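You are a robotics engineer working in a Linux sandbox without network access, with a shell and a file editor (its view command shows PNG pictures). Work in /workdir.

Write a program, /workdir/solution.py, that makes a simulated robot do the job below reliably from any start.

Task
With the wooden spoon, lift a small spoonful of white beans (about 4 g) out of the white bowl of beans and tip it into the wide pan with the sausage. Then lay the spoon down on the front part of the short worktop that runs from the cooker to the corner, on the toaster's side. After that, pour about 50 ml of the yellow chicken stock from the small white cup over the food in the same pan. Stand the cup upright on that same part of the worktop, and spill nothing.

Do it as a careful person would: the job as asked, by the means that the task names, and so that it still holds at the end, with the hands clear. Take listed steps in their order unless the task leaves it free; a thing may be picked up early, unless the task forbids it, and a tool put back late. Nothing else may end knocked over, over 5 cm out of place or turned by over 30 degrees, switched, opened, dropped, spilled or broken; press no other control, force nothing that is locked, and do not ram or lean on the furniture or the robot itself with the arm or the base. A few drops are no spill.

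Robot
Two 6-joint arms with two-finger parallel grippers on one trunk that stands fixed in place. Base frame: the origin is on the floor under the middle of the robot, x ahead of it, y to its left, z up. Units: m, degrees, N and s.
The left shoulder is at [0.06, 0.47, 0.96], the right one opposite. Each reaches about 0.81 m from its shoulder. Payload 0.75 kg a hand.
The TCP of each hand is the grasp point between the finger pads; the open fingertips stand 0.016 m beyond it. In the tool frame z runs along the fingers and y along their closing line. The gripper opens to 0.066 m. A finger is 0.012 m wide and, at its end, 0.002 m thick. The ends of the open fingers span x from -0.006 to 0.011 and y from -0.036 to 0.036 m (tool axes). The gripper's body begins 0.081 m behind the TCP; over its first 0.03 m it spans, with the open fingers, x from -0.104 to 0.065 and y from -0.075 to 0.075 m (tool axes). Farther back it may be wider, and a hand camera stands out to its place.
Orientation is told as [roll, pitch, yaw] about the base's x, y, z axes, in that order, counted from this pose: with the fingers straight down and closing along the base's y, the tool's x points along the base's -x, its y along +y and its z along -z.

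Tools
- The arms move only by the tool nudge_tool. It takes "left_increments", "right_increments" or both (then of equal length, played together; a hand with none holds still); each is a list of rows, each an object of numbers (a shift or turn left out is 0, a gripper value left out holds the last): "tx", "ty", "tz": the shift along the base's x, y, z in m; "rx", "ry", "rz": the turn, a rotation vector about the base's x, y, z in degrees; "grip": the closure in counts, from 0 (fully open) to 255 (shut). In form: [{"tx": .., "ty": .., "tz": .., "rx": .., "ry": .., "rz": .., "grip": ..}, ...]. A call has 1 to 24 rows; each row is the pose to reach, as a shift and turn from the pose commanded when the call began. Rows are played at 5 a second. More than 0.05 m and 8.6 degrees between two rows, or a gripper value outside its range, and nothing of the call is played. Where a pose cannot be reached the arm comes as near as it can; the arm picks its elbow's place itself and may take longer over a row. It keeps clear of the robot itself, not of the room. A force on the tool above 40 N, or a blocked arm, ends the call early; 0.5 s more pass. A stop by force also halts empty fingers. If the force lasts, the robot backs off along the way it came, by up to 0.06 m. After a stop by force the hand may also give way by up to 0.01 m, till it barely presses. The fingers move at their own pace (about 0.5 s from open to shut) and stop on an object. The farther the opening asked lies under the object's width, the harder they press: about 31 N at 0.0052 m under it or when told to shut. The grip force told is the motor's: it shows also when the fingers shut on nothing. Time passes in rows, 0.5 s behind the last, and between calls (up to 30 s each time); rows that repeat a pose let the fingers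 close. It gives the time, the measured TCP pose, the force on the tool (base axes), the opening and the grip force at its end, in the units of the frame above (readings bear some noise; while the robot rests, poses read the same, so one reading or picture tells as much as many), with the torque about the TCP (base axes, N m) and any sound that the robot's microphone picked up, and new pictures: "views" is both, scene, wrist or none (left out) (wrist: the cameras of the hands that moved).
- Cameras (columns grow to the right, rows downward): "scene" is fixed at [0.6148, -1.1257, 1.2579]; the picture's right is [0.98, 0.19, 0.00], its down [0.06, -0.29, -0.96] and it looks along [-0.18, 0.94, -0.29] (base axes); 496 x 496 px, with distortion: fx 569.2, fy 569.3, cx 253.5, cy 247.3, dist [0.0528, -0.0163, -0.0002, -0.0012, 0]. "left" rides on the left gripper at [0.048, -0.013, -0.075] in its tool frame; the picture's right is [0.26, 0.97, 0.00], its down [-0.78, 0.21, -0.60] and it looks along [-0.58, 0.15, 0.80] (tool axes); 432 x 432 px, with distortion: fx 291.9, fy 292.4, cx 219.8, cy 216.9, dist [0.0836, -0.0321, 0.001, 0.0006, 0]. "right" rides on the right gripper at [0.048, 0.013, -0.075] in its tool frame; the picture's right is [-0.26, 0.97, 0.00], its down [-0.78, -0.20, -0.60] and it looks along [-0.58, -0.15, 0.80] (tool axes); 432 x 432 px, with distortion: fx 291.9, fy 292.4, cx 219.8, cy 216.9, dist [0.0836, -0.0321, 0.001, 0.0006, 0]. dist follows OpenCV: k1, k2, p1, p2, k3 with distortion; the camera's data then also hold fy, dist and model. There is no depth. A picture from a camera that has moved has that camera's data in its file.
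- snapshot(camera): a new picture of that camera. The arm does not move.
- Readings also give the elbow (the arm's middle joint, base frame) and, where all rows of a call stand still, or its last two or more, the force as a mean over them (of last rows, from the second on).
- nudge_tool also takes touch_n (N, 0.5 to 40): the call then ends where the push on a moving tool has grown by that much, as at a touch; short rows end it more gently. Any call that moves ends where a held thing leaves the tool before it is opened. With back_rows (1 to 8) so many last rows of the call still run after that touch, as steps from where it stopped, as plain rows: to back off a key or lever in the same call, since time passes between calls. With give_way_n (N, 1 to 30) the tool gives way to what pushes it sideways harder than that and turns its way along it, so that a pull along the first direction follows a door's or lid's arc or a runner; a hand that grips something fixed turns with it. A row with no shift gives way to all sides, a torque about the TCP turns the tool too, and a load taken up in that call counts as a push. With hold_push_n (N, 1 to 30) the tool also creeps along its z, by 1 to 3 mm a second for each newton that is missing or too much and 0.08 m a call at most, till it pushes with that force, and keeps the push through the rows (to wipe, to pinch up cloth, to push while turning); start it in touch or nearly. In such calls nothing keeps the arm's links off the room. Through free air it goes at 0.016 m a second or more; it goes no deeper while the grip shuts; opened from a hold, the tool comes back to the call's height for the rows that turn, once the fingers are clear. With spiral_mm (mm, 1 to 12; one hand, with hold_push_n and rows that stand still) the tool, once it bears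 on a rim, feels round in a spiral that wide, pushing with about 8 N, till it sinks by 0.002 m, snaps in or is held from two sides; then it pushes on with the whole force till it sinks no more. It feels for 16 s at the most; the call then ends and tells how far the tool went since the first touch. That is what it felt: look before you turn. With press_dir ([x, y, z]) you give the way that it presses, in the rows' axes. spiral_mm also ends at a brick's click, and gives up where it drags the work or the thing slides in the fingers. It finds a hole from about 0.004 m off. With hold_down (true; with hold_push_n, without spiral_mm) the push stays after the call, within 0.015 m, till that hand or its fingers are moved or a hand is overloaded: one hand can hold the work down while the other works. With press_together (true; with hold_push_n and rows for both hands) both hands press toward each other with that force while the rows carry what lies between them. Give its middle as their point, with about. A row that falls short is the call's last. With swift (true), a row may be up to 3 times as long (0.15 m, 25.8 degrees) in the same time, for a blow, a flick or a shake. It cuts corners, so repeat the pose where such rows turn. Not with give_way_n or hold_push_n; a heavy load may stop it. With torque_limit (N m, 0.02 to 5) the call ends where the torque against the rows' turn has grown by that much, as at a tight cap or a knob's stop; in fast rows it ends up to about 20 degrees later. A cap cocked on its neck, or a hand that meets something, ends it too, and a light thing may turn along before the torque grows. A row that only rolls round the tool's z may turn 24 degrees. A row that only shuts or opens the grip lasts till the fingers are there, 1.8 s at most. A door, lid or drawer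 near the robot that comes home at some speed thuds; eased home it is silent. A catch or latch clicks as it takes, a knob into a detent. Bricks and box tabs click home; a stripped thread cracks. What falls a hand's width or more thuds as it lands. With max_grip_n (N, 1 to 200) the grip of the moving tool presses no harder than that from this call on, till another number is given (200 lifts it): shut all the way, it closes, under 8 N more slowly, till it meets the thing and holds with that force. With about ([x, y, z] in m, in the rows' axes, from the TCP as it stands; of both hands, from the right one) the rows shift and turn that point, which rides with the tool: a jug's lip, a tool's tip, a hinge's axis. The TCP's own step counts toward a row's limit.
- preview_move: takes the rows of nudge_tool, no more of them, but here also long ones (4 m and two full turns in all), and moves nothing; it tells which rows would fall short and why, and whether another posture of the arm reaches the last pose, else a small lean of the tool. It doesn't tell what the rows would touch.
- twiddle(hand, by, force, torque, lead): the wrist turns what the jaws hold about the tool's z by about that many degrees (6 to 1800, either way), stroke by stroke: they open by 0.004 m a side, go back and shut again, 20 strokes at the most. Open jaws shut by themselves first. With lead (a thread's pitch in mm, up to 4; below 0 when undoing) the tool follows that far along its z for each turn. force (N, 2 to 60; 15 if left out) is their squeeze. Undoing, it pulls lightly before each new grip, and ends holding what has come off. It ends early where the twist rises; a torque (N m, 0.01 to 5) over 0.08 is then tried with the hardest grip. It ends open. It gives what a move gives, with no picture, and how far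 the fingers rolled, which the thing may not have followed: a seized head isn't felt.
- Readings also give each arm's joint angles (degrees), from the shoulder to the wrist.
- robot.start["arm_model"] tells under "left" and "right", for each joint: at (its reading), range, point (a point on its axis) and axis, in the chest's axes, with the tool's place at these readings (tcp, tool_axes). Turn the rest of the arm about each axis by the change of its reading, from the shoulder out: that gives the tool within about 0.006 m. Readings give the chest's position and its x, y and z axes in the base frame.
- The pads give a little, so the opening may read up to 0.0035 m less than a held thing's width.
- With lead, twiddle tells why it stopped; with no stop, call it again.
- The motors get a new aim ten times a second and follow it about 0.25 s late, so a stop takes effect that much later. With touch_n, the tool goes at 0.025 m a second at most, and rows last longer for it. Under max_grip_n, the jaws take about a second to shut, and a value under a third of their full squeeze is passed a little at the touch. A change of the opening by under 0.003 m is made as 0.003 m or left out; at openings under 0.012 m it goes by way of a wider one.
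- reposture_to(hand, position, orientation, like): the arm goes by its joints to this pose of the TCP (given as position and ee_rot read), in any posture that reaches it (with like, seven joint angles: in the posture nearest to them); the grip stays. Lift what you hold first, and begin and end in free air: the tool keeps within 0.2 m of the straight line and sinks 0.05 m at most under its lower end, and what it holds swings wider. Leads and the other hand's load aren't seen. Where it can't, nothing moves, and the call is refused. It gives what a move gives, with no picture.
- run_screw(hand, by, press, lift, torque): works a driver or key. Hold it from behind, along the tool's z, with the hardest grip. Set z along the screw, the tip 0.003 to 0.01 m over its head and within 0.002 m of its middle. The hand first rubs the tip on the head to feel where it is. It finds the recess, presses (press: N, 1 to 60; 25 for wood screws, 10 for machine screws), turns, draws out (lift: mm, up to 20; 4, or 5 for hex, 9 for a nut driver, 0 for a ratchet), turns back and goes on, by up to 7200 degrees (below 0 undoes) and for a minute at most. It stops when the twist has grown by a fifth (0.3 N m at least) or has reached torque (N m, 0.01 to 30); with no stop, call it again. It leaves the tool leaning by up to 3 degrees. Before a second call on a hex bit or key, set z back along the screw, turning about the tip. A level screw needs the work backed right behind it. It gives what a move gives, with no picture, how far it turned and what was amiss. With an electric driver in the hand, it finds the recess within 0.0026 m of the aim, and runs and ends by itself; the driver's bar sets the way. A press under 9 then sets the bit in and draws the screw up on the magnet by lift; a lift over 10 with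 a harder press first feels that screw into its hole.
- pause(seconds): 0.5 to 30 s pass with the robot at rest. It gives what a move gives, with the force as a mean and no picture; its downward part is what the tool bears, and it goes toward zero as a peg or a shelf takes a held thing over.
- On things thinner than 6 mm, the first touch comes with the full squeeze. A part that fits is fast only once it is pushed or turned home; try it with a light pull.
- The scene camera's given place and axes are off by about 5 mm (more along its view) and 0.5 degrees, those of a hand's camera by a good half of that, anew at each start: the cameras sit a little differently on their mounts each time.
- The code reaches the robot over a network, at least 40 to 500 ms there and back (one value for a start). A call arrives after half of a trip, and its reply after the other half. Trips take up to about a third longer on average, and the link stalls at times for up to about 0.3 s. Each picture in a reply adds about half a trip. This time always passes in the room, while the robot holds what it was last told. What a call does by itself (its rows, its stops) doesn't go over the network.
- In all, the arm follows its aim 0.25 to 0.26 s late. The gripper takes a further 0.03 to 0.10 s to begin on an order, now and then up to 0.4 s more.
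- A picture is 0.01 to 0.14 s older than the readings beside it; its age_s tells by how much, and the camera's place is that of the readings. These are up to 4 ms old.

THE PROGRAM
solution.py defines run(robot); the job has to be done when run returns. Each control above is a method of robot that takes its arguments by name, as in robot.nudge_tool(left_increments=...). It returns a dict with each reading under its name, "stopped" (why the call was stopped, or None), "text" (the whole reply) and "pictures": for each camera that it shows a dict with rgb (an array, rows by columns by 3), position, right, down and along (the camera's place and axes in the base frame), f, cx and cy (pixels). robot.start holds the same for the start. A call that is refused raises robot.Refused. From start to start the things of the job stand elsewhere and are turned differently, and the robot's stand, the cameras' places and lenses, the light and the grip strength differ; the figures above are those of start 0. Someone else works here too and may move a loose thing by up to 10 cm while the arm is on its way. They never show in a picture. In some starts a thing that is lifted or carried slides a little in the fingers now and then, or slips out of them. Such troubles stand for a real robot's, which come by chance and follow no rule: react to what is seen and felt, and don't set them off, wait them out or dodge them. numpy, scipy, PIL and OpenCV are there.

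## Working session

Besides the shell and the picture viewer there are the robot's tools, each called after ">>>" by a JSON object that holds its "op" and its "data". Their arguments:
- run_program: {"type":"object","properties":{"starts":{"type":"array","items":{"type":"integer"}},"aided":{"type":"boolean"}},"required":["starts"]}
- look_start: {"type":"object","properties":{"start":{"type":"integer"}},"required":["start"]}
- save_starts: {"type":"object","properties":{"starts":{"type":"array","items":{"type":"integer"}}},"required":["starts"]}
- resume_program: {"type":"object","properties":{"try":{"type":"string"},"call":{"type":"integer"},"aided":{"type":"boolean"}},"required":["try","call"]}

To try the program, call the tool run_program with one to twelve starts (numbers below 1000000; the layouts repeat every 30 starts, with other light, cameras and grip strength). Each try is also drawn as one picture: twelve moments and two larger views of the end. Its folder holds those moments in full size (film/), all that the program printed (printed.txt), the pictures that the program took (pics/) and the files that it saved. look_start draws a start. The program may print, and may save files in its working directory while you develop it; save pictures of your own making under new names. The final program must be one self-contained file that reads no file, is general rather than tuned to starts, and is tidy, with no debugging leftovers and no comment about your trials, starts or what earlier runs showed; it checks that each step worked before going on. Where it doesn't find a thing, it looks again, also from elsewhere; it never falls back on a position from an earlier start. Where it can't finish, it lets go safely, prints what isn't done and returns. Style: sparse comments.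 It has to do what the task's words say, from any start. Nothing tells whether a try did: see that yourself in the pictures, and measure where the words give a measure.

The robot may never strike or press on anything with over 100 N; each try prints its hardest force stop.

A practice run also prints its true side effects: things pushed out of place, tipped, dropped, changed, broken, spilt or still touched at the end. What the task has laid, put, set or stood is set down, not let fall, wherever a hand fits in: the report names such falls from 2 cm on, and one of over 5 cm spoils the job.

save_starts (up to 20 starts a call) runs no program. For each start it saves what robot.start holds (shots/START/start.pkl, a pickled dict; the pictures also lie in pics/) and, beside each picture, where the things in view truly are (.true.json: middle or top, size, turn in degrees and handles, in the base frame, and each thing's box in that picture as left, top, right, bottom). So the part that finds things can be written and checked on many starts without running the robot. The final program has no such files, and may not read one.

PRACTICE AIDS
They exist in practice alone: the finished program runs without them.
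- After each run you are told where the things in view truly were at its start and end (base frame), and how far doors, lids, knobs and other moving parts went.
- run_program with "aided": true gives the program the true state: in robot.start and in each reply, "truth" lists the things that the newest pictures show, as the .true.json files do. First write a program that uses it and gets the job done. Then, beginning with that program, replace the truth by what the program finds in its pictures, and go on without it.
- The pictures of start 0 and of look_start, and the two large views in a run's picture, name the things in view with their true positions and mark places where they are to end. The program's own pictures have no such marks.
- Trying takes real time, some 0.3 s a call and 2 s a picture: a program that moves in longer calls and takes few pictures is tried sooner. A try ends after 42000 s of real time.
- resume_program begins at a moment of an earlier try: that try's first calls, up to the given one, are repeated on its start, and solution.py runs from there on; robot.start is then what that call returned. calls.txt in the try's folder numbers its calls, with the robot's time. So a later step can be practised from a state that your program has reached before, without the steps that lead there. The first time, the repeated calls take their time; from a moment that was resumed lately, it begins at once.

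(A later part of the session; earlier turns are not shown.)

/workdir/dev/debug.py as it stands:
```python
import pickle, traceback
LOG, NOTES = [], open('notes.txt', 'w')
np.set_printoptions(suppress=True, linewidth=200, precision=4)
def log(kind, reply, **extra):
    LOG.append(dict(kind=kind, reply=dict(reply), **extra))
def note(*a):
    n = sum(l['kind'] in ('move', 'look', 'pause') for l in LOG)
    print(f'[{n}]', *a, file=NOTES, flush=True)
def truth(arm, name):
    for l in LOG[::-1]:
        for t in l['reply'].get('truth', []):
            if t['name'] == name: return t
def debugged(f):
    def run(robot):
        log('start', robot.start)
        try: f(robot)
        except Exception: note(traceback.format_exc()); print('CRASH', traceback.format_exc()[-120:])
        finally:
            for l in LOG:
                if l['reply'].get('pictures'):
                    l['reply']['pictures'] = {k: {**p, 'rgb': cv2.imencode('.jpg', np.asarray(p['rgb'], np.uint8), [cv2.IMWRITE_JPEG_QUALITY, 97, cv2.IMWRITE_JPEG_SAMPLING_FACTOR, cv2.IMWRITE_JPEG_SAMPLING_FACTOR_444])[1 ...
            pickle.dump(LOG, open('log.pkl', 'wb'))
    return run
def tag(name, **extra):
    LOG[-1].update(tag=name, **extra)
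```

```bash
cd /workdir && cat build.sh && wc -l src/* && cat dev/common.py && ls
```

```text
#!/bin/bash
# build.sh [experiment.py] -> solution.py with debug hooks;  build.sh final -> stripped
cd /workdir
if [ "$1" = final ]; then cat src/*.py | grep -v '#D$' > solution.py
else { cat src/*.py; cat dev/debug.py; [ -n "$1" ] && cat "$@"; echo 'run = debugged(run)'; } > solution.py; fi
python3 -m py_compile solution.py
  372 src/10_core.py
  157 src/20_find.py
   59 src/22_held.py
   40 src/23_count.py
   96 src/24_cup.py
   63 src/26_room.py
  161 src/30_arm.py
  120 src/40_job.py
  387 src/50_beans.py
  263 src/60_stock.py
   38 src/70_run.py
 1756 total
V = {'dry': 0}
def rel(arm, tag, name='wooden spoon'):
    t = truth(arm, name); p, R = arm.pose
    if t: note('TRUE', tag, arm.reply['clock'], 'w', arm.width, 'd', np.round((np.array(t['centre']) - p) @ R * 1000, 1), 'tilt', t['tilt'], t['foot_top_z'], t['centre'])
def true_tip(self, seat):
    P = Picture(LOG[-1]['reply'], self.arm.model)
    t = truth(None, 'wooden spoon')
    if not t: return
    c = np.array(t['centre']); d = unit(c - t['handles'][0]); tip = c + d * 0.163
    f = lambda s: np.round((P.from_tool(placed(seat_pose(s), X * 0.0375)) - tip) * 1000).astype(int)
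    note('TIPERR fit', f(seat), 'held', f(self.seat), 'pitch', round(-np.degrees(np.arcsin(d[2])), 1), round(-np.degrees(np.arcsin((P.hand[1] @ seat_pose(seat)[1])[2, 0])), 1))
__pycache__
build.sh
dev
pics
runs
sets
shots
solution.py
src
src_bak_023
src_bak_027
src_bak_030
start0
tools
view
```

```bash
cd /workdir && cat src/60_stock.py
```

```text
class Stock(Chore):
    """Pouring from the cup."""

    WANTED, SLACK, LAG = 50, 8, 2.5  # ml; the lag has not yet run out when the cup comes up again
    CARRY = 1.012
    # The grip is low, so that a cup that slides down still has wall between the fingers.
    HOLDS = [np.array([0, 0, (lean - 55) * 0.0003, lean, 0]) for lean in (55, 48, 40, 30)]
    SHAPE = np.vstack([ring(Z * h, CUP_RADIUS, 16) for h in (0.002, 0.036, CUP_HEIGHT)])

    def __init__(self, cook):
        super().__init__(cook)
        self.hold = self.seen_hold = self.depth = self.stand = None
        self.poured, self.tipped, self.made_out = 0, False, True

    def hand_for(self, foot, R, hold=None):
        """The hand's pose that puts the cup at the foot with these axes."""
        at, axes = hold_pose(self.hold if hold is None else hold)
        return foot - R @ axes.T @ at, R @ axes.T

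    def points(self, pose):
        return placed(pose, np.vstack([hand_shape(0.045), placed(hold_pose(self.hold), self.SHAPE)]))

    def approach(self, foot, heading, hold):
        """Poses from the hover down to the grip."""
        grip = self.hand_for(foot, turn(Z, heading), hold)
        hover = backed(grip, 0.08)[0] + Z * 0.02, aim(heading, hold[3] - 22)
        return [hover, *between(hover, backed(grip, 0.035), 0.03, 10), grip]

    def stance(self, feet, holds):
        """The place, heading and hold that leave the hand the most room."""
        hand, model = hand_shape(0.066), self.arm.model
        for margin, leans in ((0.02, 1), (0.012, 2), (0.008, 4), (0.004, 4), (0.001, 4)):
            for hold, foot, aside in product(holds[:leans], feet, sorted(range(-120, 121, 8), key=lambda a: abs(a + 28))):
                poses = self.approach(foot, radial(foot) + aside, hold)
                lifted = raised(poses[-1], self.CARRY - TOP)
                if (all(self.room.sunk(placed(pose, hand), margin, ['cup']) <= 0 for pose in poses[::-1])
                        and model.reaches(*poses, lifted, raised(poses[0], 0.02), spare=4)):
                    note('stance', margin, foot, aside, hold)  #D
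                    return foot, radial(foot) + aside, hold
        raise Trouble('there is no room for the hand at the cup')

    def gauge(self):
        """Look steeply into the standing cup for how far the stock stands under its rim."""
        arm, room = self.arm, self.room
        for aside, lean in ((-10, 3), (20, -3), (-25, -6), (45, 0), (0, -6)):
            arm.swing(arm.gaze(room.cup + Z * 0.06, radial(room.cup) + aside, 0.18, lean, 0.33), grip=OPEN)
            picture = arm.look()
            foot, seen = fit_china(picture, room.cup, CUP_SHAPE, 0.015)
            depth = headroom(picture, foot) if seen > 0.3 else None
            tag('gauge', cup=room.cup); note('GAUGE', foot, seen, depth)  #D
            if depth is not None:
                self.poured += millilitres(depth - self.depth) if self.tipped else 0
                room.cup, self.depth, self.tipped = foot, depth, False
                note('RESULT', self.poured)  #D
                return
            if seen < 0.5:
                self.cook.watch('cup')
        raise Trouble('the stock in the cup is not to be seen')

    def close_on(self, heading, hold):
        """Shut the fingers if the cup is seen between them; tells whether they have it."""
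        arm = self.arm
        hold, seen = fit_hold(arm.look(), hold, (0.012, 0.007, 0.008, 1.5, 0.75))
        tag('straddle'); note('straddle', hold, seen); rel(arm, 'open', 'small white cup')  #D
        if seen < 0.48:
            return False
        if np.abs(hold[:2]).max() > 0.004:
            arm.go((arm.pose[0] + turn(Z, heading) @ [*hold[:2], 0], arm.goal[1]))
            hold[0] = 0
        if not 0.036 < arm.set_grip(SHUT) < 0.05:
            return False
        self.seen_hold, seen = fit_hold(arm.look(), hold * [1, 0, 1, 1, 0], (0.006, 0.0024, 0.005, 3, 1.5))
        tag('held'); note('hold', self.seen_hold, seen); rel(arm, 'held', 'small white cup')  #D
        p, R = arm.pose
        self.hold = np.r_[self.seen_hold[:2], TOP + GRIP_HEIGHT - (p + R @ GRIP_POINT)[2], np.degrees(np.arccos(-R[2, 2])), 0]
        note('   HOLD', self.hold)  #D
        return True

    def take(self):
        arm, room = self.arm, self.room
        for least in (0.35, 0.3, 0.25, 0.2, 0.15):
            room.back = max(room.back, room.cup[0] + 0.05)
            foot, heading, hold = self.stance([room.cup], self.HOLDS)
            hover, *inward, grip = self.approach(foot, heading, hold)
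            arm.swing(raised(hover, 0.02), grip=OPEN)
            arm.go(hover)
            arm.settle(0.003, 2)
            found, seen = fit_china(arm.look(), foot, CUP_SHAPE, 0.006)
            tag('hover', cup=foot); note('hover', found - foot, seen)  #D
            if seen > least and apart(found, foot) < 0.008:
                arm.go(*inward, step=0.02)
                arm.go(grip, step=0.012)
                arm.settle(0.002, 3)
                if self.close_on(heading, hold):
                    arm.holds, room.cup, self.stand = self, None, (foot, heading)
                    return
                arm.set_grip(OPEN)
                arm.go(*inward[::-1], hover, step=0.02)
            arm.go(raised(hover, 0.02))
            self.cook.watch('cup')
        raise Trouble('the cup could not be gripped')

    def check_hold(self):
        """Look how the cup sits in the fingers; tells whether it has slid."""
        hold, seen = fit_hold(self.arm.look(), self.seen_hold, (0.012, 0.0004, 0.045, 18, 0.75))
        tag('held'); note('hold', hold, seen); rel(self.arm, 'held', 'small white cup')  #D
        if self.arm.width < 0.02:
            raise Lost('the cup left the fingers')
        change = (hold - self.seen_hold) * [1, 0, 1, 1, 0]
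        self.made_out = seen > 0.48
        slid = self.made_out and (np.abs(change) > [0.004, 1, 0.004, 4, 1]).any()
        if slid:
            self.hold, self.seen_hold = self.hold + change, hold
        return slid

    def sits_well(self):
        """Whether the fingers have the cup's middle, well away from the lip."""
        return self.made_out and abs(self.hold[0]) < 0.014 and abs(self.hold[2]) < 0.018 and 42 < self.hold[3] < 70

    def tilted(self, plan, tilt):
        """The hand's pose with the cup tilted so far and its lip as low over the food as is safe."""
        spot, heading, way = plan
        tip = turn(np.cross(Z, way), tilt)
        foot, R = at_height(spot, 0.985) - tip @ (way * CUP_RADIUS + Z * CUP_HEIGHT), tip @ turn(Z, heading)
        pose = self.hand_for(foot, R)
        return raised(pose, max(0, self.room.sunk(self.points(pose), 0.011)) + 0.005)

    def plan_pour(self, final):
        """The spot, the hand's heading and the way to tip that keep the lip low and near the pan's middle."""
        pan, plans = self.room.pan, []
        out = radial(pan)
        for (heading, way), aside in product(((-10, -85), (-20, -80), (-30, -80), (-40, -85), (-50, -85)), (-0.02, 0, 0.02, 0.04)):
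            for back in np.arange(0, 0.116, 0.005):
                plan = pan - level(out) * back + level(out + 90) * aside, out + heading, level(out + way)
                poses = []
                for tilt in (final, 50, 35, 20, 0):
                    poses.append(self.tilted(plan, tilt))
                    if not self.arm.model.reaches(poses[-1], spare=1):
                        break
                else:
                    if not self.arm.model.reaches(self.above(plan), spare=0):
                        continue
                    plans.append((np.mean([p[2] for p, _ in poses[:3]]) + 0.3 * apart(plan[0], pan), plan))
                    break
        if not plans:
            raise Trouble('the pan is out of reach')
        return min(plans, key=lambda plan: plan[0])[1]

    def upright(self, foot=None, heading=None):
        """The hand's pose with the cup upright at carrying height, by default where it is now."""
        foot = placed(self.arm.goal, hold_pose(self.hold)[0]) if foot is None else foot
        heading = bearing(self.arm.goal[1][:, 1]) - 90 if heading is None else heading
        return self.hand_for(at_height(foot, self.CARRY), turn(Z, heading))

    def above(self, plan):
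        """The hand's pose with the cup upright over the spot, well above the pan's rim."""
        spot, heading, way = plan
        pose = self.upright(spot - way * CUP_RADIUS - level(radial(spot)) * 0.01, heading)
        return next(filter(self.arm.model.reaches, (raised(pose, by) for by in (0.035, 0.025, 0.015))), pose)

    def bring(self, final):
        """Carry the cup over the pan; tells the plan for pouring, or None if the cup needs a new grip."""
        self.arm.go(self.upright(), step=0.005)
        if (self.check_hold() or not self.made_out) and not self.sits_well() and self.hold[3] > 42:
            return None
        self.stand = None
        for _ in range(5):
            if not self.sits_well():
                break
            plan = self.plan_pour(final)
            self.carry(self.above(plan))
            if not any((self.cook.pan_moved(), self.check_hold())):
                return plan
        return None

    def pour(self):
        """Tilt the cup over the food as far as leaves the wanted amount less in it."""
        arm = self.arm
        wanted = min(self.depth + (self.WANTED + self.LAG - self.poured) / millilitres(1), DEPTH - 0.001)
        final = brentq(lambda tilt: headroom_after(tilt) - wanted, 1, 89.9)
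        onset = brentq(lambda tilt: headroom_after(tilt) - self.depth, 1, 89.9) - 6
        plan = self.bring(final)
        if plan is None:
            return
        note('PLAN', 'final', final, 'off', apart(plan[0], self.room.pan), 'heading', plan[1] - radial(self.room.pan), [round(placed(self.tilted(plan, t), hold_pose(self.hold)[0] + hold_pose(self.hold)[1] @ (turn(Z, -plan[1]) @ plan[2] * CUP_RADIUS + Z * CUP_HEIGHT))[2], 3) for t in (35, 50, final)])  #D
        if V['dry']: self.poured = 50; return  #D
        self.helper.go_home()
        arm.go(*(self.tilted(plan, tilt) for tilt in np.linspace(0, onset, 8)), step=0.012, degrees=5)
        if self.check_hold():
            arm.go(self.tilted(plan, onset), step=0.012, degrees=5)
        arm.settle(0.004, 1)
        self.tipped = True
        arm.go(*(self.tilted(plan, tilt) for tilt in np.r_[np.arange(onset, final, 4), final, final]))
        self.check_hold()
        arm.go(*[self.tilted(plan, final)] * 2)
        rel(arm, 'final', 'small white cup')  #D
        top = self.above(plan)
        back = [(self.tilted(plan, final * (1 - s)), s) for s in np.linspace(0.1, 1, 10)]
        arm.go(*((p + (top[0] - back[-1][0][0]) * s, R) for (p, R), s in back), degrees=8)

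    def plan_stand(self):
        """A free spot of the worktop's front part, and the hand's heading there."""
        room = self.room
        spots = Grid(room.front + 0.07, room.front + 0.24, room.side - 0.46, room.side - 0.07, 0.02).points(TOP).reshape(-1, 3)
        cost = apart(spots, np.array([room.front + 0.18, room.side - 0.11, 0])) + 0.1 * (apart(spots, SHOULDER['right']) > 0.525)
        spots = [s for s in spots[np.argsort(cost)] if room.sunk(ring(s, CUP_RADIUS, 16), 0.045) <= 0]
        return self.stance(spots[:40], [self.hold])[:2]

    def set_down(self):
        """Stand the cup on the worktop's front part, or straight back if it slid as it was lifted."""
        arm = self.arm
        self.check_hold()
        if self.stand is None:
            if not self.clear(arm.goal, 0.005) or arm.goal[0][2] < self.CARRY:
                arm.go(self.upright(), step=0.015)
            stand = self.plan_stand()
            self.carry(self.upright(*stand), 1.4 if self.tipped else 1)
            self.stand = stand
            self.check_hold()
        foot, heading = self.stand
        for height in (0.012, 0.006, 0.006):
            arm.go(self.hand_for(foot + Z * (height if self.made_out else 0.05), turn(Z, heading)), step=0.02)
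            if not self.made_out or not self.check_hold():
                break
        hover, *inward, grip = self.approach(foot, heading, self.hold)
        unsure = {'touch_n': 8} if arm.goal[0][2] > grip[0][2] + 0.03 else {}
        arm.go(raised(grip, -0.002), step=0.004, free=False, **unsure)
        rel(arm, 'down', 'small white cup')  #D
        arm.let_go(OPEN)
        rel(arm, 'free', 'small white cup')  #D
        arm.holds, self.room.cup, more = None, foot, max(0, arm.goal[0][2] - grip[0][2])
        arm.go(*(raised(pose, more) for pose in (*inward[::-1], hover, raised(hover, 0.02))), step=0.025)

    def serve(self):
        """Pour till the level in the cup, gauged while it stands, has dropped by the wanted amount."""
        if self.arm.holds:
            self.set_down()
        self.cook.find_pan()
        self.cook.watch('cup')
        self.gauge()
        for _ in range(6):
            if self.poured > self.WANTED - self.SLACK:
                return
            self.take()
            self.pour()
            self.set_down()
            self.gauge()
        raise Trouble('too little stock came out of the cup')

    def put_away(self):
        """See to it that the cup stands on the worktop's front part."""
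        for _ in range(3):
            if self.arm.holds is None and self.room.cup is None:
                self.cook.watch('cup')
            if self.room.on_front(self.room.cup):
                return
            self.take()
            self.stand = None
            self.set_down()
            self.gauge()
        raise Trouble('the cup does not stand in its place')
```

```bash
cd /workdir && cat src/10_core.py src/20_find.py
```

```text
"""Spoon beans into the pan, pour stock over them, and put spoon and cup back on the worktop.

The right arm does the work. It first calibrates its joints on the worktop's speckle, so that
everything after is measured by its camera and planned in one consistent frame. The left hand's
camera counts the beans on the spoon and keeps an eye on the pan.
"""
from itertools import product

import cv2
import numpy as np
from scipy.ndimage import binary_fill_holes, map_coordinates
from scipy.optimize import brentq, least_squares
from scipy.spatial.transform import Rotation

X, Y, Z = np.eye(3)
DOWN = np.diag([-1.0, 1.0, -1.0])

SHOULDER = {'right': np.array([0.06, -0.47, 0.96]), 'left': np.array([0.06, 0.47, 0.96])}
UPPER_ARM, CRANK, FOREARM, HAND = 0.3059, 11.31, 0.3, 0.2
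# Narrower than the joints' ranges: a stretched elbow reads false forces and a straight wrist flips.
JOINT_LOW = np.array([-172, -100, 48, -120, 16, -168.0])
JOINT_HIGH = np.array([172, 68, 170, 120, 122, 168.0])

TOP = 0.914


class Trouble(Exception):
    """A step did not work."""


class Lost(Trouble):
    """The held thing left the fingers."""


def unit(v):
    v = np.asarray(v, float)
    return v / np.linalg.norm(v, axis=-1, keepdims=True)


def spin(rotvec):
    return cv2.Rodrigues(np.radians(np.asarray(rotvec, float)))[0]


def turn(axis, degrees):
    return spin(degrees * np.asarray(axis))


def rotvec(R):
    return Rotation.from_matrix(R).as_rotvec(degrees=True)


def level(heading):
    return np.array([np.cos(np.radians(heading)), np.sin(np.radians(heading)), 0.0])


def bearing(v):
    return np.degrees(np.arctan2(v[1], v[0]))


def apart(a, b):
    return np.linalg.norm((a - b)[..., :2], axis=-1)


def at_height(p, z):
    return np.array([p[0], p[1], z])


def aim(heading, lean=0.0, roll=0.0):
    """Tool axes with the camera facing the heading and the fingers leaning that way."""
    return turn(Z, heading) @ turn(X, roll) @ turn(Y, -lean) @ DOWN


def ring(centre, radius, n=72, axes=np.eye(3), ahead=0.0):
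    t = np.arange(n) * 2 * np.pi / n + ahead
    return centre + radius * (np.outer(np.cos(t), axes[:, 0]) + np.outer(np.sin(t), axes[:, 1]))


# ---------------------------------------------------------------- kinematics

def forward(side, q):
    upper = turn(Z, q[0]) @ turn(Y, q[1])
    fore = upper @ turn(Y, q[2])
    R = fore @ Rotation.from_euler('ZYZ', q[3:], degrees=True).as_matrix()
    return SHOULDER[side] + upper @ turn(Y, CRANK) @ Z * UPPER_ARM + fore @ Z * FOREARM + R @ Z * HAND, R


def inverse(side, p, R):
    w = p - R[:, 2] * HAND - SHOULDER[side]
    c = np.clip((w @ w - UPPER_ARM ** 2 - FOREARM ** 2) / (2 * UPPER_ARM * FOREARM), -1, 1)
    bend = np.arccos(c)
    rise = np.arctan2(np.hypot(w[0], w[1]), w[2]) - np.arctan2(FOREARM * np.sin(bend), UPPER_ARM + FOREARM * c)
    q = [bearing(w), np.degrees(rise) - CRANK, np.degrees(bend) + CRANK]
    M = (turn(Z, q[0]) @ turn(Y, q[1] + q[2])).T @ R
    return np.r_[q, np.degrees([np.arctan2(M[1, 2], M[0, 2]), np.arccos(np.clip(M[2, 2], -1, 1)),
                                np.arctan2(M[2, 1], -M[2, 0])])]


class Model:
    """How the hand and its camera truly lie against the motors' readings."""

    # joints 2 to 6 (degrees), camera tilt (degrees), tool shift and height of the stand (m)
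    SPREAD = np.array([0.6, 0.8, 3.0, 1.2, 3.0, 0.3, 0.3, 0.004, 0.003, 0.005, 0.008])

    def __init__(self, side, x=np.zeros(11), camera_shift=np.zeros(3)):
        self.side, self.x, self.camera_shift = side, x, camera_shift
        self.offsets, self.camera_tilt = np.r_[0, x[:5]], spin([x[5], x[6], 0])
        self.tool_shift, self.lift = x[7:10], x[10] * Z

    def true(self, p, R):
        p, R = forward(self.side, inverse(self.side, p, R) + self.offsets)
        return p + R @ self.tool_shift + self.lift, R

    def joints(self, p, R):
        return inverse(self.side, p - R @ self.tool_shift - self.lift, R) - self.offsets

    def reaches(self, *poses, spare=2.0):
        joints = (self.joints(*pose) for pose in poses)
        return all((q > JOINT_LOW + spare).all() and (q < JOINT_HIGH - spare).all() for q in joints)


def read_pose(reply, side):
    R = Rotation.from_euler('xyz', reply[side + '_ee_rot'], degrees=True).as_matrix() @ DOWN
    return np.array(reply[side + '_position'], float), R


# ---------------------------------------------------------------- pictures

class Picture:
    """A picture of a hand's camera, placed in the room by the model."""

    def __init__(self, reply, model):
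        self.lens = lens = reply['pictures'][model.side]
        self.rgb = np.asarray(lens['rgb'], np.float32)
        self.read = p, R = read_pose(reply, model.side)
        self.width = reply[model.side + '_width']
        axes = Rotation.from_matrix(np.array([lens['right'], lens['down'], lens['along']]).T).as_matrix()
        self.mount = R.T @ (np.asarray(lens['position']) - p), R.T @ axes
        self.place(model)

    def place(self, model, slip=np.zeros(6)):
        p, R = model.true(*self.read)
        self.hand = p, R = p + slip[:3], spin(slip[3:]) @ R
        self.eye = p + R @ (self.mount[0] + model.camera_shift)
        self.axes = R @ model.camera_tilt @ self.mount[1]

    def from_tool(self, points):
        return self.hand[0] + np.asarray(points) @ self.hand[1].T

    def to_tool(self, points):
        return (np.asarray(points) - self.hand[0]) @ self.hand[1]

    def project(self, points):
        v = (np.asarray(points) - self.eye) @ self.axes
        depth = np.maximum(v[..., 2], 1e-4)
        x, y = v[..., 0] / depth, v[..., 1] / depth
        k1, k2, p1, p2 = self.lens['dist'][:4]
        r2 = np.minimum(x * x + y * y, 2.0)
        g = 1 + k1 * r2 + k2 * r2 * r2
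        u = self.lens['f'] * (x * g + 2 * p1 * x * y + p2 * (r2 + 2 * x * x)) + self.lens['cx']
        w = self.lens['fy'] * (y * g + p1 * (r2 + 2 * y * y) + 2 * p2 * x * y) + self.lens['cy']
        return np.clip(np.stack([u, w], -1), -5000, 5000)

    def rays(self, pixels):
        lens = self.lens
        K = np.array([[lens['f'], 0, lens['cx']], [0, lens['fy'], lens['cy']], [0, 0, 1.0]])
        xy = cv2.undistortPoints(np.asarray(pixels, float).reshape(-1, 1, 2), K, np.asarray(lens['dist'], float))
        return np.c_[xy[:, 0], np.ones(len(xy))] @ self.axes.T

    def on_plane(self, pixels, z):
        rays = self.rays(pixels)
        return self.eye + rays * ((z - self.eye[2]) / np.minimum(rays[:, 2], -1e-3))[:, None]

    def sample(self, image, points):
        return cv2.remap(np.asarray(image, np.float32), self.project(points).astype(np.float32), None, cv2.INTER_LINEAR)

    def colours(self, tint, blur=0.8):
        """Brightness, redness and yellowness, the last two as log ratios against the worktop's tint."""
        r, g, b = np.moveaxis(cv2.GaussianBlur(self.rgb, (0, 0), blur) + 6, 2, 0)
        return (r + g + b) / 3 - 6, np.log(r / g) - tint[0], np.log(g / b) - tint[1]

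    def tint(self):
        light, red, yellow = self.colours((0, 0))
        bright = light > 0.6 * np.percentile(light, 95)
        return np.array([np.median(red[bright]), np.median(yellow[bright])])


class Grid:
    """A level raster over the room; rows run along y and columns along x."""

    def __init__(self, x0, x1, y0, y1, step):
        self.origin, self.step = np.array([x0, y0]), step
        self.xy = np.stack(np.meshgrid(np.arange(x0, x1, step), np.arange(y0, y1, step)), -1)

    def points(self, z):
        return np.dstack([self.xy, np.full(self.xy.shape[:2], z)])

    def place(self, cells, z):
        xy = self.origin + self.step * np.asarray(cells, float)
        return np.concatenate([xy, np.full(xy.shape[:-1] + (1,), z)], -1)


def shrink(mask, n):
    return cv2.erode(mask.astype(np.uint8), cv2.getStructuringElement(cv2.MORPH_ELLIPSE, (n, n))) > 0


def grow(mask, n):
    return cv2.dilate(mask.astype(np.uint8), cv2.getStructuringElement(cv2.MORPH_ELLIPSE, (n, n))) > 0


def blobs(mask, least):
    """Masks of the connected parts with at least so many cells, the largest first."""
    n, labels, stats, _ = cv2.connectedComponentsWithStats(mask.astype(np.uint8))
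    order = sorted(range(1, n), key=lambda i: -stats[i, cv2.CC_STAT_AREA])
    return [labels == i for i in order if stats[i, cv2.CC_STAT_AREA] >= least]


def cells(mask):
    return np.argwhere(mask)[:, ::-1].astype(float)


def contrast(image, on, ahead, reach, aside=0):
    """For rows of outline pixels: by how much the image is higher on the left of their way."""
    way = unit(ahead - on + 1e-9)
    leftward = np.stack([way[..., 1], -way[..., 0]], -1)
    left, right = (cv2.remap(image, (on + by * leftward).astype(np.float32), None, cv2.INTER_LINEAR,
                             borderValue=np.nan) for by in (aside + reach, aside - reach))
    return np.nan_to_num(left - right)


def lattice(middle, spans, counts):
    return middle + np.stack(np.meshgrid(*map(np.linspace, np.negative(spans), spans, counts)), -1).reshape(-1, len(spans))


def fit_outline(image, outline, x, spread, reaches, least, usable=None, signed=True):
    """Adjust x till outline(x) lies on the image's edges.

    outline(x) gives pixels on the edge and pixels a little farther along it, with the higher values on the
    left of that way. Returns x and, for each point, whether an edge of at least that slope was met there.
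    """
    start = x = np.asarray(x, float)
    for reach in reaches:
        on, ahead = outline(x)
        way = unit(ahead - on + 1e-9)
        normal = np.stack([way[:, 1], -way[:, 0]], 1)
        steps = np.arange(-reach, reach + 0.01, 0.25)
        probes = on[:, None] + steps[:, None] * normal[:, None]
        slope = 4 * np.gradient(map_coordinates(image, [probes[..., 1], probes[..., 0]], order=1, cval=np.nan), axis=1)
        slope = cv2.GaussianBlur(np.nan_to_num(slope), (7, 1), 1.5)
        slope = slope if signed else np.abs(slope)
        best = (slope * (1 - 0.4 * (steps / reach) ** 2)).argmax(1)
        found = on + steps[best, None] * normal
        good = (slope[np.arange(len(on)), best] > least) & (best > 0) & (best < len(steps) - 1)
        if usable is not None:
            good &= map_coordinates(usable.astype(np.uint8), [found[:, 1], found[:, 0]], order=0) > 0

        def misses(v):
            return ((outline(v)[0] - found) * normal).sum(1)

        def misfit(v, soft=max(0.5, reach / 4 * (reach > 5))):
            miss = misses(v)[good] / soft
            return np.r_[soft * np.sign(miss) * np.sqrt(np.log1p(miss ** 2)), 0.5 * (v - start) / spread]

        x = least_squares(misfit, x, x_scale=spread).x
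    return x, good & (np.abs(misses(x)) < 1.2)


# ---------------------------------------------------------------- calibration

WORKTOP = Grid(0.22, 0.78, -0.85, -0.05, 0.00125)
PATCH = 13


def stone(picture, tint):
    light, red, yellow = picture.colours(tint, 1.0)
    return shrink(grow((light > 45) & (np.abs(red) < 0.08) & (np.abs(yellow) < 0.12), 5), 9)


def speckle(picture, tint):
    """The worktop's texture as seen from straight above, and where it is visible."""
    points = WORKTOP.points(TOP)
    sight = points - picture.eye
    near = (sight ** 2).sum(2) / np.abs(sight[..., 2]) < 0.9
    seen = ((picture.sample(stone(picture, tint), points) > 0.99) & near).astype(np.float32)
    texture = picture.sample(np.log(picture.rgb.mean(2) + 6), points)
    texture -= cv2.GaussianBlur(texture * seen, (0, 0), 6) / (cv2.GaussianBlur(seen, (0, 0), 6) + 1e-6)
    return cv2.GaussianBlur(texture * seen, (0, 0), 0.9) * seen, seen


def match_speckle(a, b, reach):
    """Cells of two speckle maps that show the same spot."""
    size, edge = 2 * PATCH + 1, PATCH + reach
    both = (cv2.blur(a[1], (size, size)) > 0.85) & (cv2.blur(b[1], (size, size)) > (0.85 if reach < 10 else 0.3))
    pairs = []
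    for row in range(edge, both.shape[0] - edge, 11):
        for col in range(edge, both.shape[1] - edge, 11):
            if not both[row, col]:
                continue
            score = cv2.matchTemplate(b[0][row - edge:row + edge + 1, col - edge:col + edge + 1],
                                      a[0][row - PATCH:row + PATCH + 1, col - PATCH:col + PATCH + 1],
                                      cv2.TM_CCOEFF_NORMED)
            _, peak, _, (i, j) = cv2.minMaxLoc(score)
            if peak > 0.55 and 0 < i < 2 * reach and 0 < j < 2 * reach:
                fine = [0.5 * (lo - hi) / (lo - 2 * peak + hi - 1e-9) for lo, hi in
                        ((score[j, i - 1], score[j, i + 1]), (score[j - 1, i], score[j + 1, i]))]
                pairs.append((col, row, col + i - reach + fine[0], row + j - reach + fine[1]))
    pairs = np.array(pairs, float).reshape(-1, 4)
    if len(pairs) < 14:
        return pairs[:0]
    _, agree = cv2.findHomography(pairs[:, :2], pairs[:, 2:], cv2.RANSAC, 1.5 if reach > 10 else 0.7)
    return pairs[agree[:, 0] > 0] if agree is not None and agree.sum() >= 14 else pairs[:0]


def calibrate_joints(pictures, tint, model):
    """Fit the model so that all pictures agree on the worktop; also tells how many pictures took part."""
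    spread = np.r_[Model.SPREAD, np.tile([0.0004] * 3 + [0.08] * 3, len(pictures))]
    x = np.r_[model.x, np.zeros(6 * len(pictures))] / spread

    def place_all(v):
        placed = Model(model.side, (v * spread)[:11], model.camera_shift)
        for picture, slip in zip(pictures, (v * spread)[11:].reshape(-1, 6)):
            picture.place(placed, slip)
        return placed

    for reach in (36, 8, 4):
        place_all(x)
        maps = [speckle(picture, tint) for picture in pictures]
        links = []
        for i in range(len(pictures)):
            for j in range(max(0, i - 2) if reach > 10 else 0, i):
                pairs = match_speckle(maps[i], maps[j], reach)
                if len(pairs):
                    pairs = pairs[::len(pairs) // 40 + 1]
                    links.append([(k, (WORKTOP.place(c, TOP) - pictures[k].eye) @ pictures[k].axes)
                                  for k, c in ((i, pairs[:, :2]), (j, pairs[:, 2:]))])
        if not links:
            return model, 0

        def spots(k, rays):
            rays = rays @ pictures[k].axes.T
            return pictures[k].eye[:2] + rays[:, :2] * (TOP - pictures[k].eye[2]) / rays[:, 2:]

        def misfit(v):
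            place_all(v)
            gaps = np.concatenate([(spots(*a) - spots(*b)).ravel() for a, b in links]) / 0.0004
            return np.r_[gaps / (1 + gaps ** 2 / 4) ** 0.25, v]

        x = least_squares(misfit, x, max_nfev=12).x
    return place_all(x), len({k for link in links for k, _ in link})


def calibrate_fingers(pictures, model):
    """Find the camera's place against the open fingertips, which stay dark in every picture."""
    picture = pictures[-1]
    image = np.mean([np.minimum(p.rgb.mean(2), 100) for p in pictures], 0)
    image = cv2.GaussianBlur(image.astype(np.float32), (0, 0), 0.8)
    half = picture.width / 2 - 0.0005
    corners = np.array([[0.011, half + 0.0125, 0.005], [0.011, half, 0.016], [0.001, half, 0.016],
                        [-0.0048, half, -0.010]])
    t = np.linspace(0.15, 0.85, 10)[:, None]
    sides = [(a, b) for c in (corners[::-1], corners * [1, -1, 1]) for a, b in zip(c, c[1:])]
    on, ahead = (np.vstack([a + (b - a) * (t + d) for a, b in sides]) for d in (0, 0.01))

    def outline(shift):
        return picture.project(picture.from_tool(on - shift)), picture.project(picture.from_tool(ahead - shift))

    shift, good = fit_outline(image, outline, np.zeros(3), np.full(3, 0.004), (22, 10, 4, 3), 3.0)
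    note('fingers', np.round(shift * 1000, 1), good.mean())  #D
    if good.mean() < 0.5:
        return model
    x = model.x.copy()
    x[7:10] -= shift
    return Model(model.side, x, model.camera_shift + shift)


# ---------------------------------------------------------------- finding things

SPOON_LENGTH, HEAD_LENGTH, HEAD_WIDTH = 0.326, 0.075, 0.0516
HANDLE_HEIGHT, HEAD_HEIGHT = 0.007, 0.011
CUP_RADIUS, CUP_HEIGHT = 0.0248, 0.072
BOWL_RADIUS, BOWL_HEIGHT = 0.074, 0.072
CUP_SHAPE = ((0.0243, 0.0725), (CUP_RADIUS, 0.071), (0.024, 0.008), (0.021, 0.001))
BOWL_SHAPE = ((BOWL_RADIUS, 0.071), (0.071, 0.052), (0.065, 0.034), (0.053, 0.016))

COUNTER = Grid(0.2, 0.76, -0.8, -0.04, 0.001)
HOB = Grid(0.25, 0.85, -0.2, 0.4, 0.003)


def wood(picture, tint):
    light, red, yellow = picture.colours(tint)
    return (light > 30) & (red > 0.1) & (red < 0.42) & (yellow > 0.06) & (yellow < 0.65)


def stock(picture, tint):
    light, red, yellow = picture.colours(tint)
    return (light > 35) & (yellow > 0.6) & (yellow > 2.8 * red)


def find_edges(pictures, tint):
    """The worktop's front edge (x) and its edge at the cooker (y), or None."""
    seen = np.max([picture.sample(stone(picture, tint), COUNTER.points(TOP)) for picture in pictures], 0) > 0.9
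    for top in blobs(shrink(seen, 21), 20000)[:1]:
        x, y = COUNTER.xy[top].T
        front = np.percentile(x[(y > -0.55) & (y < -0.25)], 0.5) - 0.013
        return front, np.percentile(y[x < front + 0.2], 99.5) + 0.013
    return None


def find_spoon(picture, tint):
    """The middle of the spoon's head and the level way from handle to head, on the worktop or the bowl, or None."""
    for rest in (TOP, TOP + BOWL_HEIGHT):
        z = rest + HANDLE_HEIGHT
        for blob in blobs(picture.sample(wood(picture, tint), COUNTER.points(z)) > 0.5, 3000)[:4]:
            head = blobs(grow(shrink(binary_fill_holes(blob), 27), 27), 2300)
            if not head or head[0].sum() > 4000:
                continue
            handle = cells(blob & ~grow(head[0], 15))
            if len(handle) < 600:
                continue
            *way, x, y = cv2.fitLine(handle.astype(np.float32), cv2.DIST_HUBER, 0, 0.01, 0.01).ravel()
            straight = np.abs((handle - [x, y]) @ [way[1], -way[0]]) < 10
            anchor, way = COUNTER.place([x, y], z), np.r_[way, 0.0]
            middle = picture.on_plane(picture.project(COUNTER.place(cells(head[0]).mean(0), z)), rest + HEAD_HEIGHT)[0]
            way *= np.sign((middle - anchor) @ way)
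            if straight.sum() > 600 and abs((middle - anchor) @ np.cross(Z, way)) < 0.008:
                return at_height(anchor + way * ((middle - anchor) @ way), rest + HEAD_HEIGHT), way
    return None


def handle_shift(picture, tint, head, way):
    """How far to the side the lying spoon's handle is found, or None if it is not about in its place."""
    across = np.cross(Z, way)
    strip = Grid(HEAD_LENGTH / 2 - SPOON_LENGTH, -0.05, -0.016, 0.016, 0.0005)
    points = head - Z * (HEAD_HEIGHT - HANDLE_HEIGHT) + strip.xy @ [way, across]
    mask = picture.sample(wood(picture, tint), points)
    width = mask.sum(0) * strip.step
    whole = (width > 0.007) & (width < 0.016) & (mask[0] + mask[-1] == 0)
    marks = head + box((-0.052, -0.048, -0.02, -0.015), (-0.012, 0.012), 0)[:, :2].reshape(2, 4, 2) @ [way, across]
    neck, dish = np.split(picture.sample(wood(picture, tint), marks), 2, 1)
    if whole.sum() * strip.step < 0.03 or neck.mean() > 0.4 or dish.mean() < 0.4:
        return None
    return across * np.median(np.average(strip.xy[:, whole, 1], 0, mask[:, whole]))


def silhouette(picture, foot, shape):
    """The points that outline an upright round thing, counted from its foot, and points just ahead of them."""
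    on = np.vstack([ring(Z * h, r) for r, h in shape])
    hull = on[cv2.convexHull(picture.project(foot + on).astype(np.float32), returnPoints=False)[::-1, 0]]
    hull = np.vstack([hull, hull[:1]])
    run = np.r_[0, np.cumsum(np.linalg.norm(np.diff(picture.project(foot + hull), axis=0), axis=1))]
    along = np.linspace(0, run[-1], 90, endpoint=False)
    return [np.stack([np.interp(along + d, run, c) for c in hull.T], 1) for d in (0, 0.5)]


def fit_china(picture, guess, shape, search):
    """Where a white round thing stands near the guess, and the share of its outline that was seen."""
    image = np.log(cv2.GaussianBlur(picture.rgb[..., 2], (0, 0), 0.7) + 10)
    lit = shrink(picture.rgb.mean(2) > 0.3 * np.percentile(picture.rgb.mean(2), 90), 3)
    foot = at_height(guess, TOP)
    on, ahead = silhouette(picture, foot, shape)
    places = Grid(-search, search, -search, search, 0.0015).points(0).reshape(-1, 1, 3) + foot
    edges = contrast(image, picture.project(places + on), picture.project(places + ahead), 1.5)
    foot = places[np.clip(edges, -0.1, 0.3).mean(1).argmax(), 0]
    on, ahead = silhouette(picture, foot, shape)

    def outline(v):
        return [picture.project(v[:3] + points * [v[3], v[3], 1]) for points in (on, ahead)]

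    v, good = fit_outline(image, outline, [*foot, 1], np.array([0.01, 0.01, 0.0002, 0.005]), (4, 3), 0.04, lit)
    return at_height(v, TOP), good.mean()


def find_cup(picture, tint):
    """The middle of the cup's foot, or None."""
    mask = picture.sample(stock(picture, tint), COUNTER.points(TOP + 0.05)) > 0.5
    fits = [fit_china(picture, COUNTER.place(cells(blob).mean(0), TOP), CUP_SHAPE, 0.03)
            for blob in blobs(shrink(mask, 5), 60)[:3]]
    foot, seen = max(fits, key=lambda fit: fit[1], default=(None, 0))
    return foot if seen > 0.5 else None


def find_bowl(picture, tint, least=0.45):
    """The middle of the bowl's foot, or None."""
    light, red, yellow = picture.colours(tint, 1.5)
    points = COUNTER.points(TOP + BOWL_HEIGHT - 0.01)[::3, ::3]
    bright = light > 0.55 * np.percentile(light, 95)
    china = picture.sample(bright & (yellow < -0.07), points)
    beans = picture.sample(bright & (yellow > 0.04) & (yellow < 0.35) & (red > -0.02) & (red < 0.12), points)
    radius = 0.003 * np.hypot(*np.mgrid[-26:27, -26:27])
    wall, middle = ((radius > 0.06) & (radius < 0.075)).astype(np.float32), (radius < 0.035).astype(np.float32)
    score = (cv2.filter2D(china, -1, wall / wall.sum(), borderType=cv2.BORDER_CONSTANT)
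             * (0.3 + cv2.filter2D(beans, -1, middle / middle.sum(), borderType=cv2.BORDER_CONSTANT)))
    foot, seen = fit_china(picture, points.reshape(-1, 3)[score.argmax()], BOWL_SHAPE, 0.03)
    return foot if seen > least and score.max() > least / 3 else None


def find_food(picture, tint):
    """The middle of the sausage in the pan, or None."""
    light, red, yellow = picture.colours(tint, 1.0)
    meat = (light > 45) & (red > 0.13) & (red < 0.55) & (yellow < 0.2)
    mask = picture.sample(meat, HOB.points(TOP + 0.03)) > 0.5
    for blob in blobs(shrink(grow(mask, 9), 13), 1500)[:1]:
        (x, y), radius = cv2.minEnclosingCircle(cells(blob).astype(np.float32))
        if 0.09 < radius * HOB.step < 0.16:
            return HOB.place([x, y], TOP + 0.03)
    return None


def food_shift(before, now, pan):
    """How far the food has clearly moved between two pictures from one place."""
    views = [picture.sample(picture.rgb[..., 0], pan + Grid(-r, r, -r, r, 0.002).points(0))
             for picture, r in ((now, 0.2), (before, 0.09))]
    score = cv2.matchTemplate(*(v - cv2.GaussianBlur(v, (0, 0), 5) for v in views), cv2.TM_CCORR_NORMED)
    _, best, _, cell = cv2.minMaxLoc(score)
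    note('food', round(best, 2), round(score[50:61, 50:61].max(), 2), np.array(cell) - 55)  #D
    return np.r_[np.array(cell) - 55, 0] * 0.002 * (best > max(0.3, 1.3 * score[50:61, 50:61].max()))


def bean_level(pictures, bowl):
    """The height at which two views of the beans agree best."""
    disc = Grid(-0.04, 0.04, -0.04, 0.04, 0.0008)
    inside = np.linalg.norm(disc.xy, axis=2) < 0.04
    heights = np.arange(TOP + 0.015, TOP + BOWL_HEIGHT, 0.001)
    logs = [np.log(cv2.GaussianBlur(picture.rgb.mean(2), (0, 0), 0.8) + 6) for picture in pictures]
    scores = []
    for z in heights:
        views = [picture.sample(image, disc.points(z) + at_height(bowl, 0)) for picture, image in zip(pictures, logs)]
        scores.append(np.corrcoef([(v - cv2.GaussianBlur(v, (0, 0), 10))[inside] for v in views])[0, 1])
    note('bean level', heights[np.argmax(scores)], np.max(scores))  #D
    return heights[np.argmax(scores)] if np.max(scores) > 0.3 else None
```

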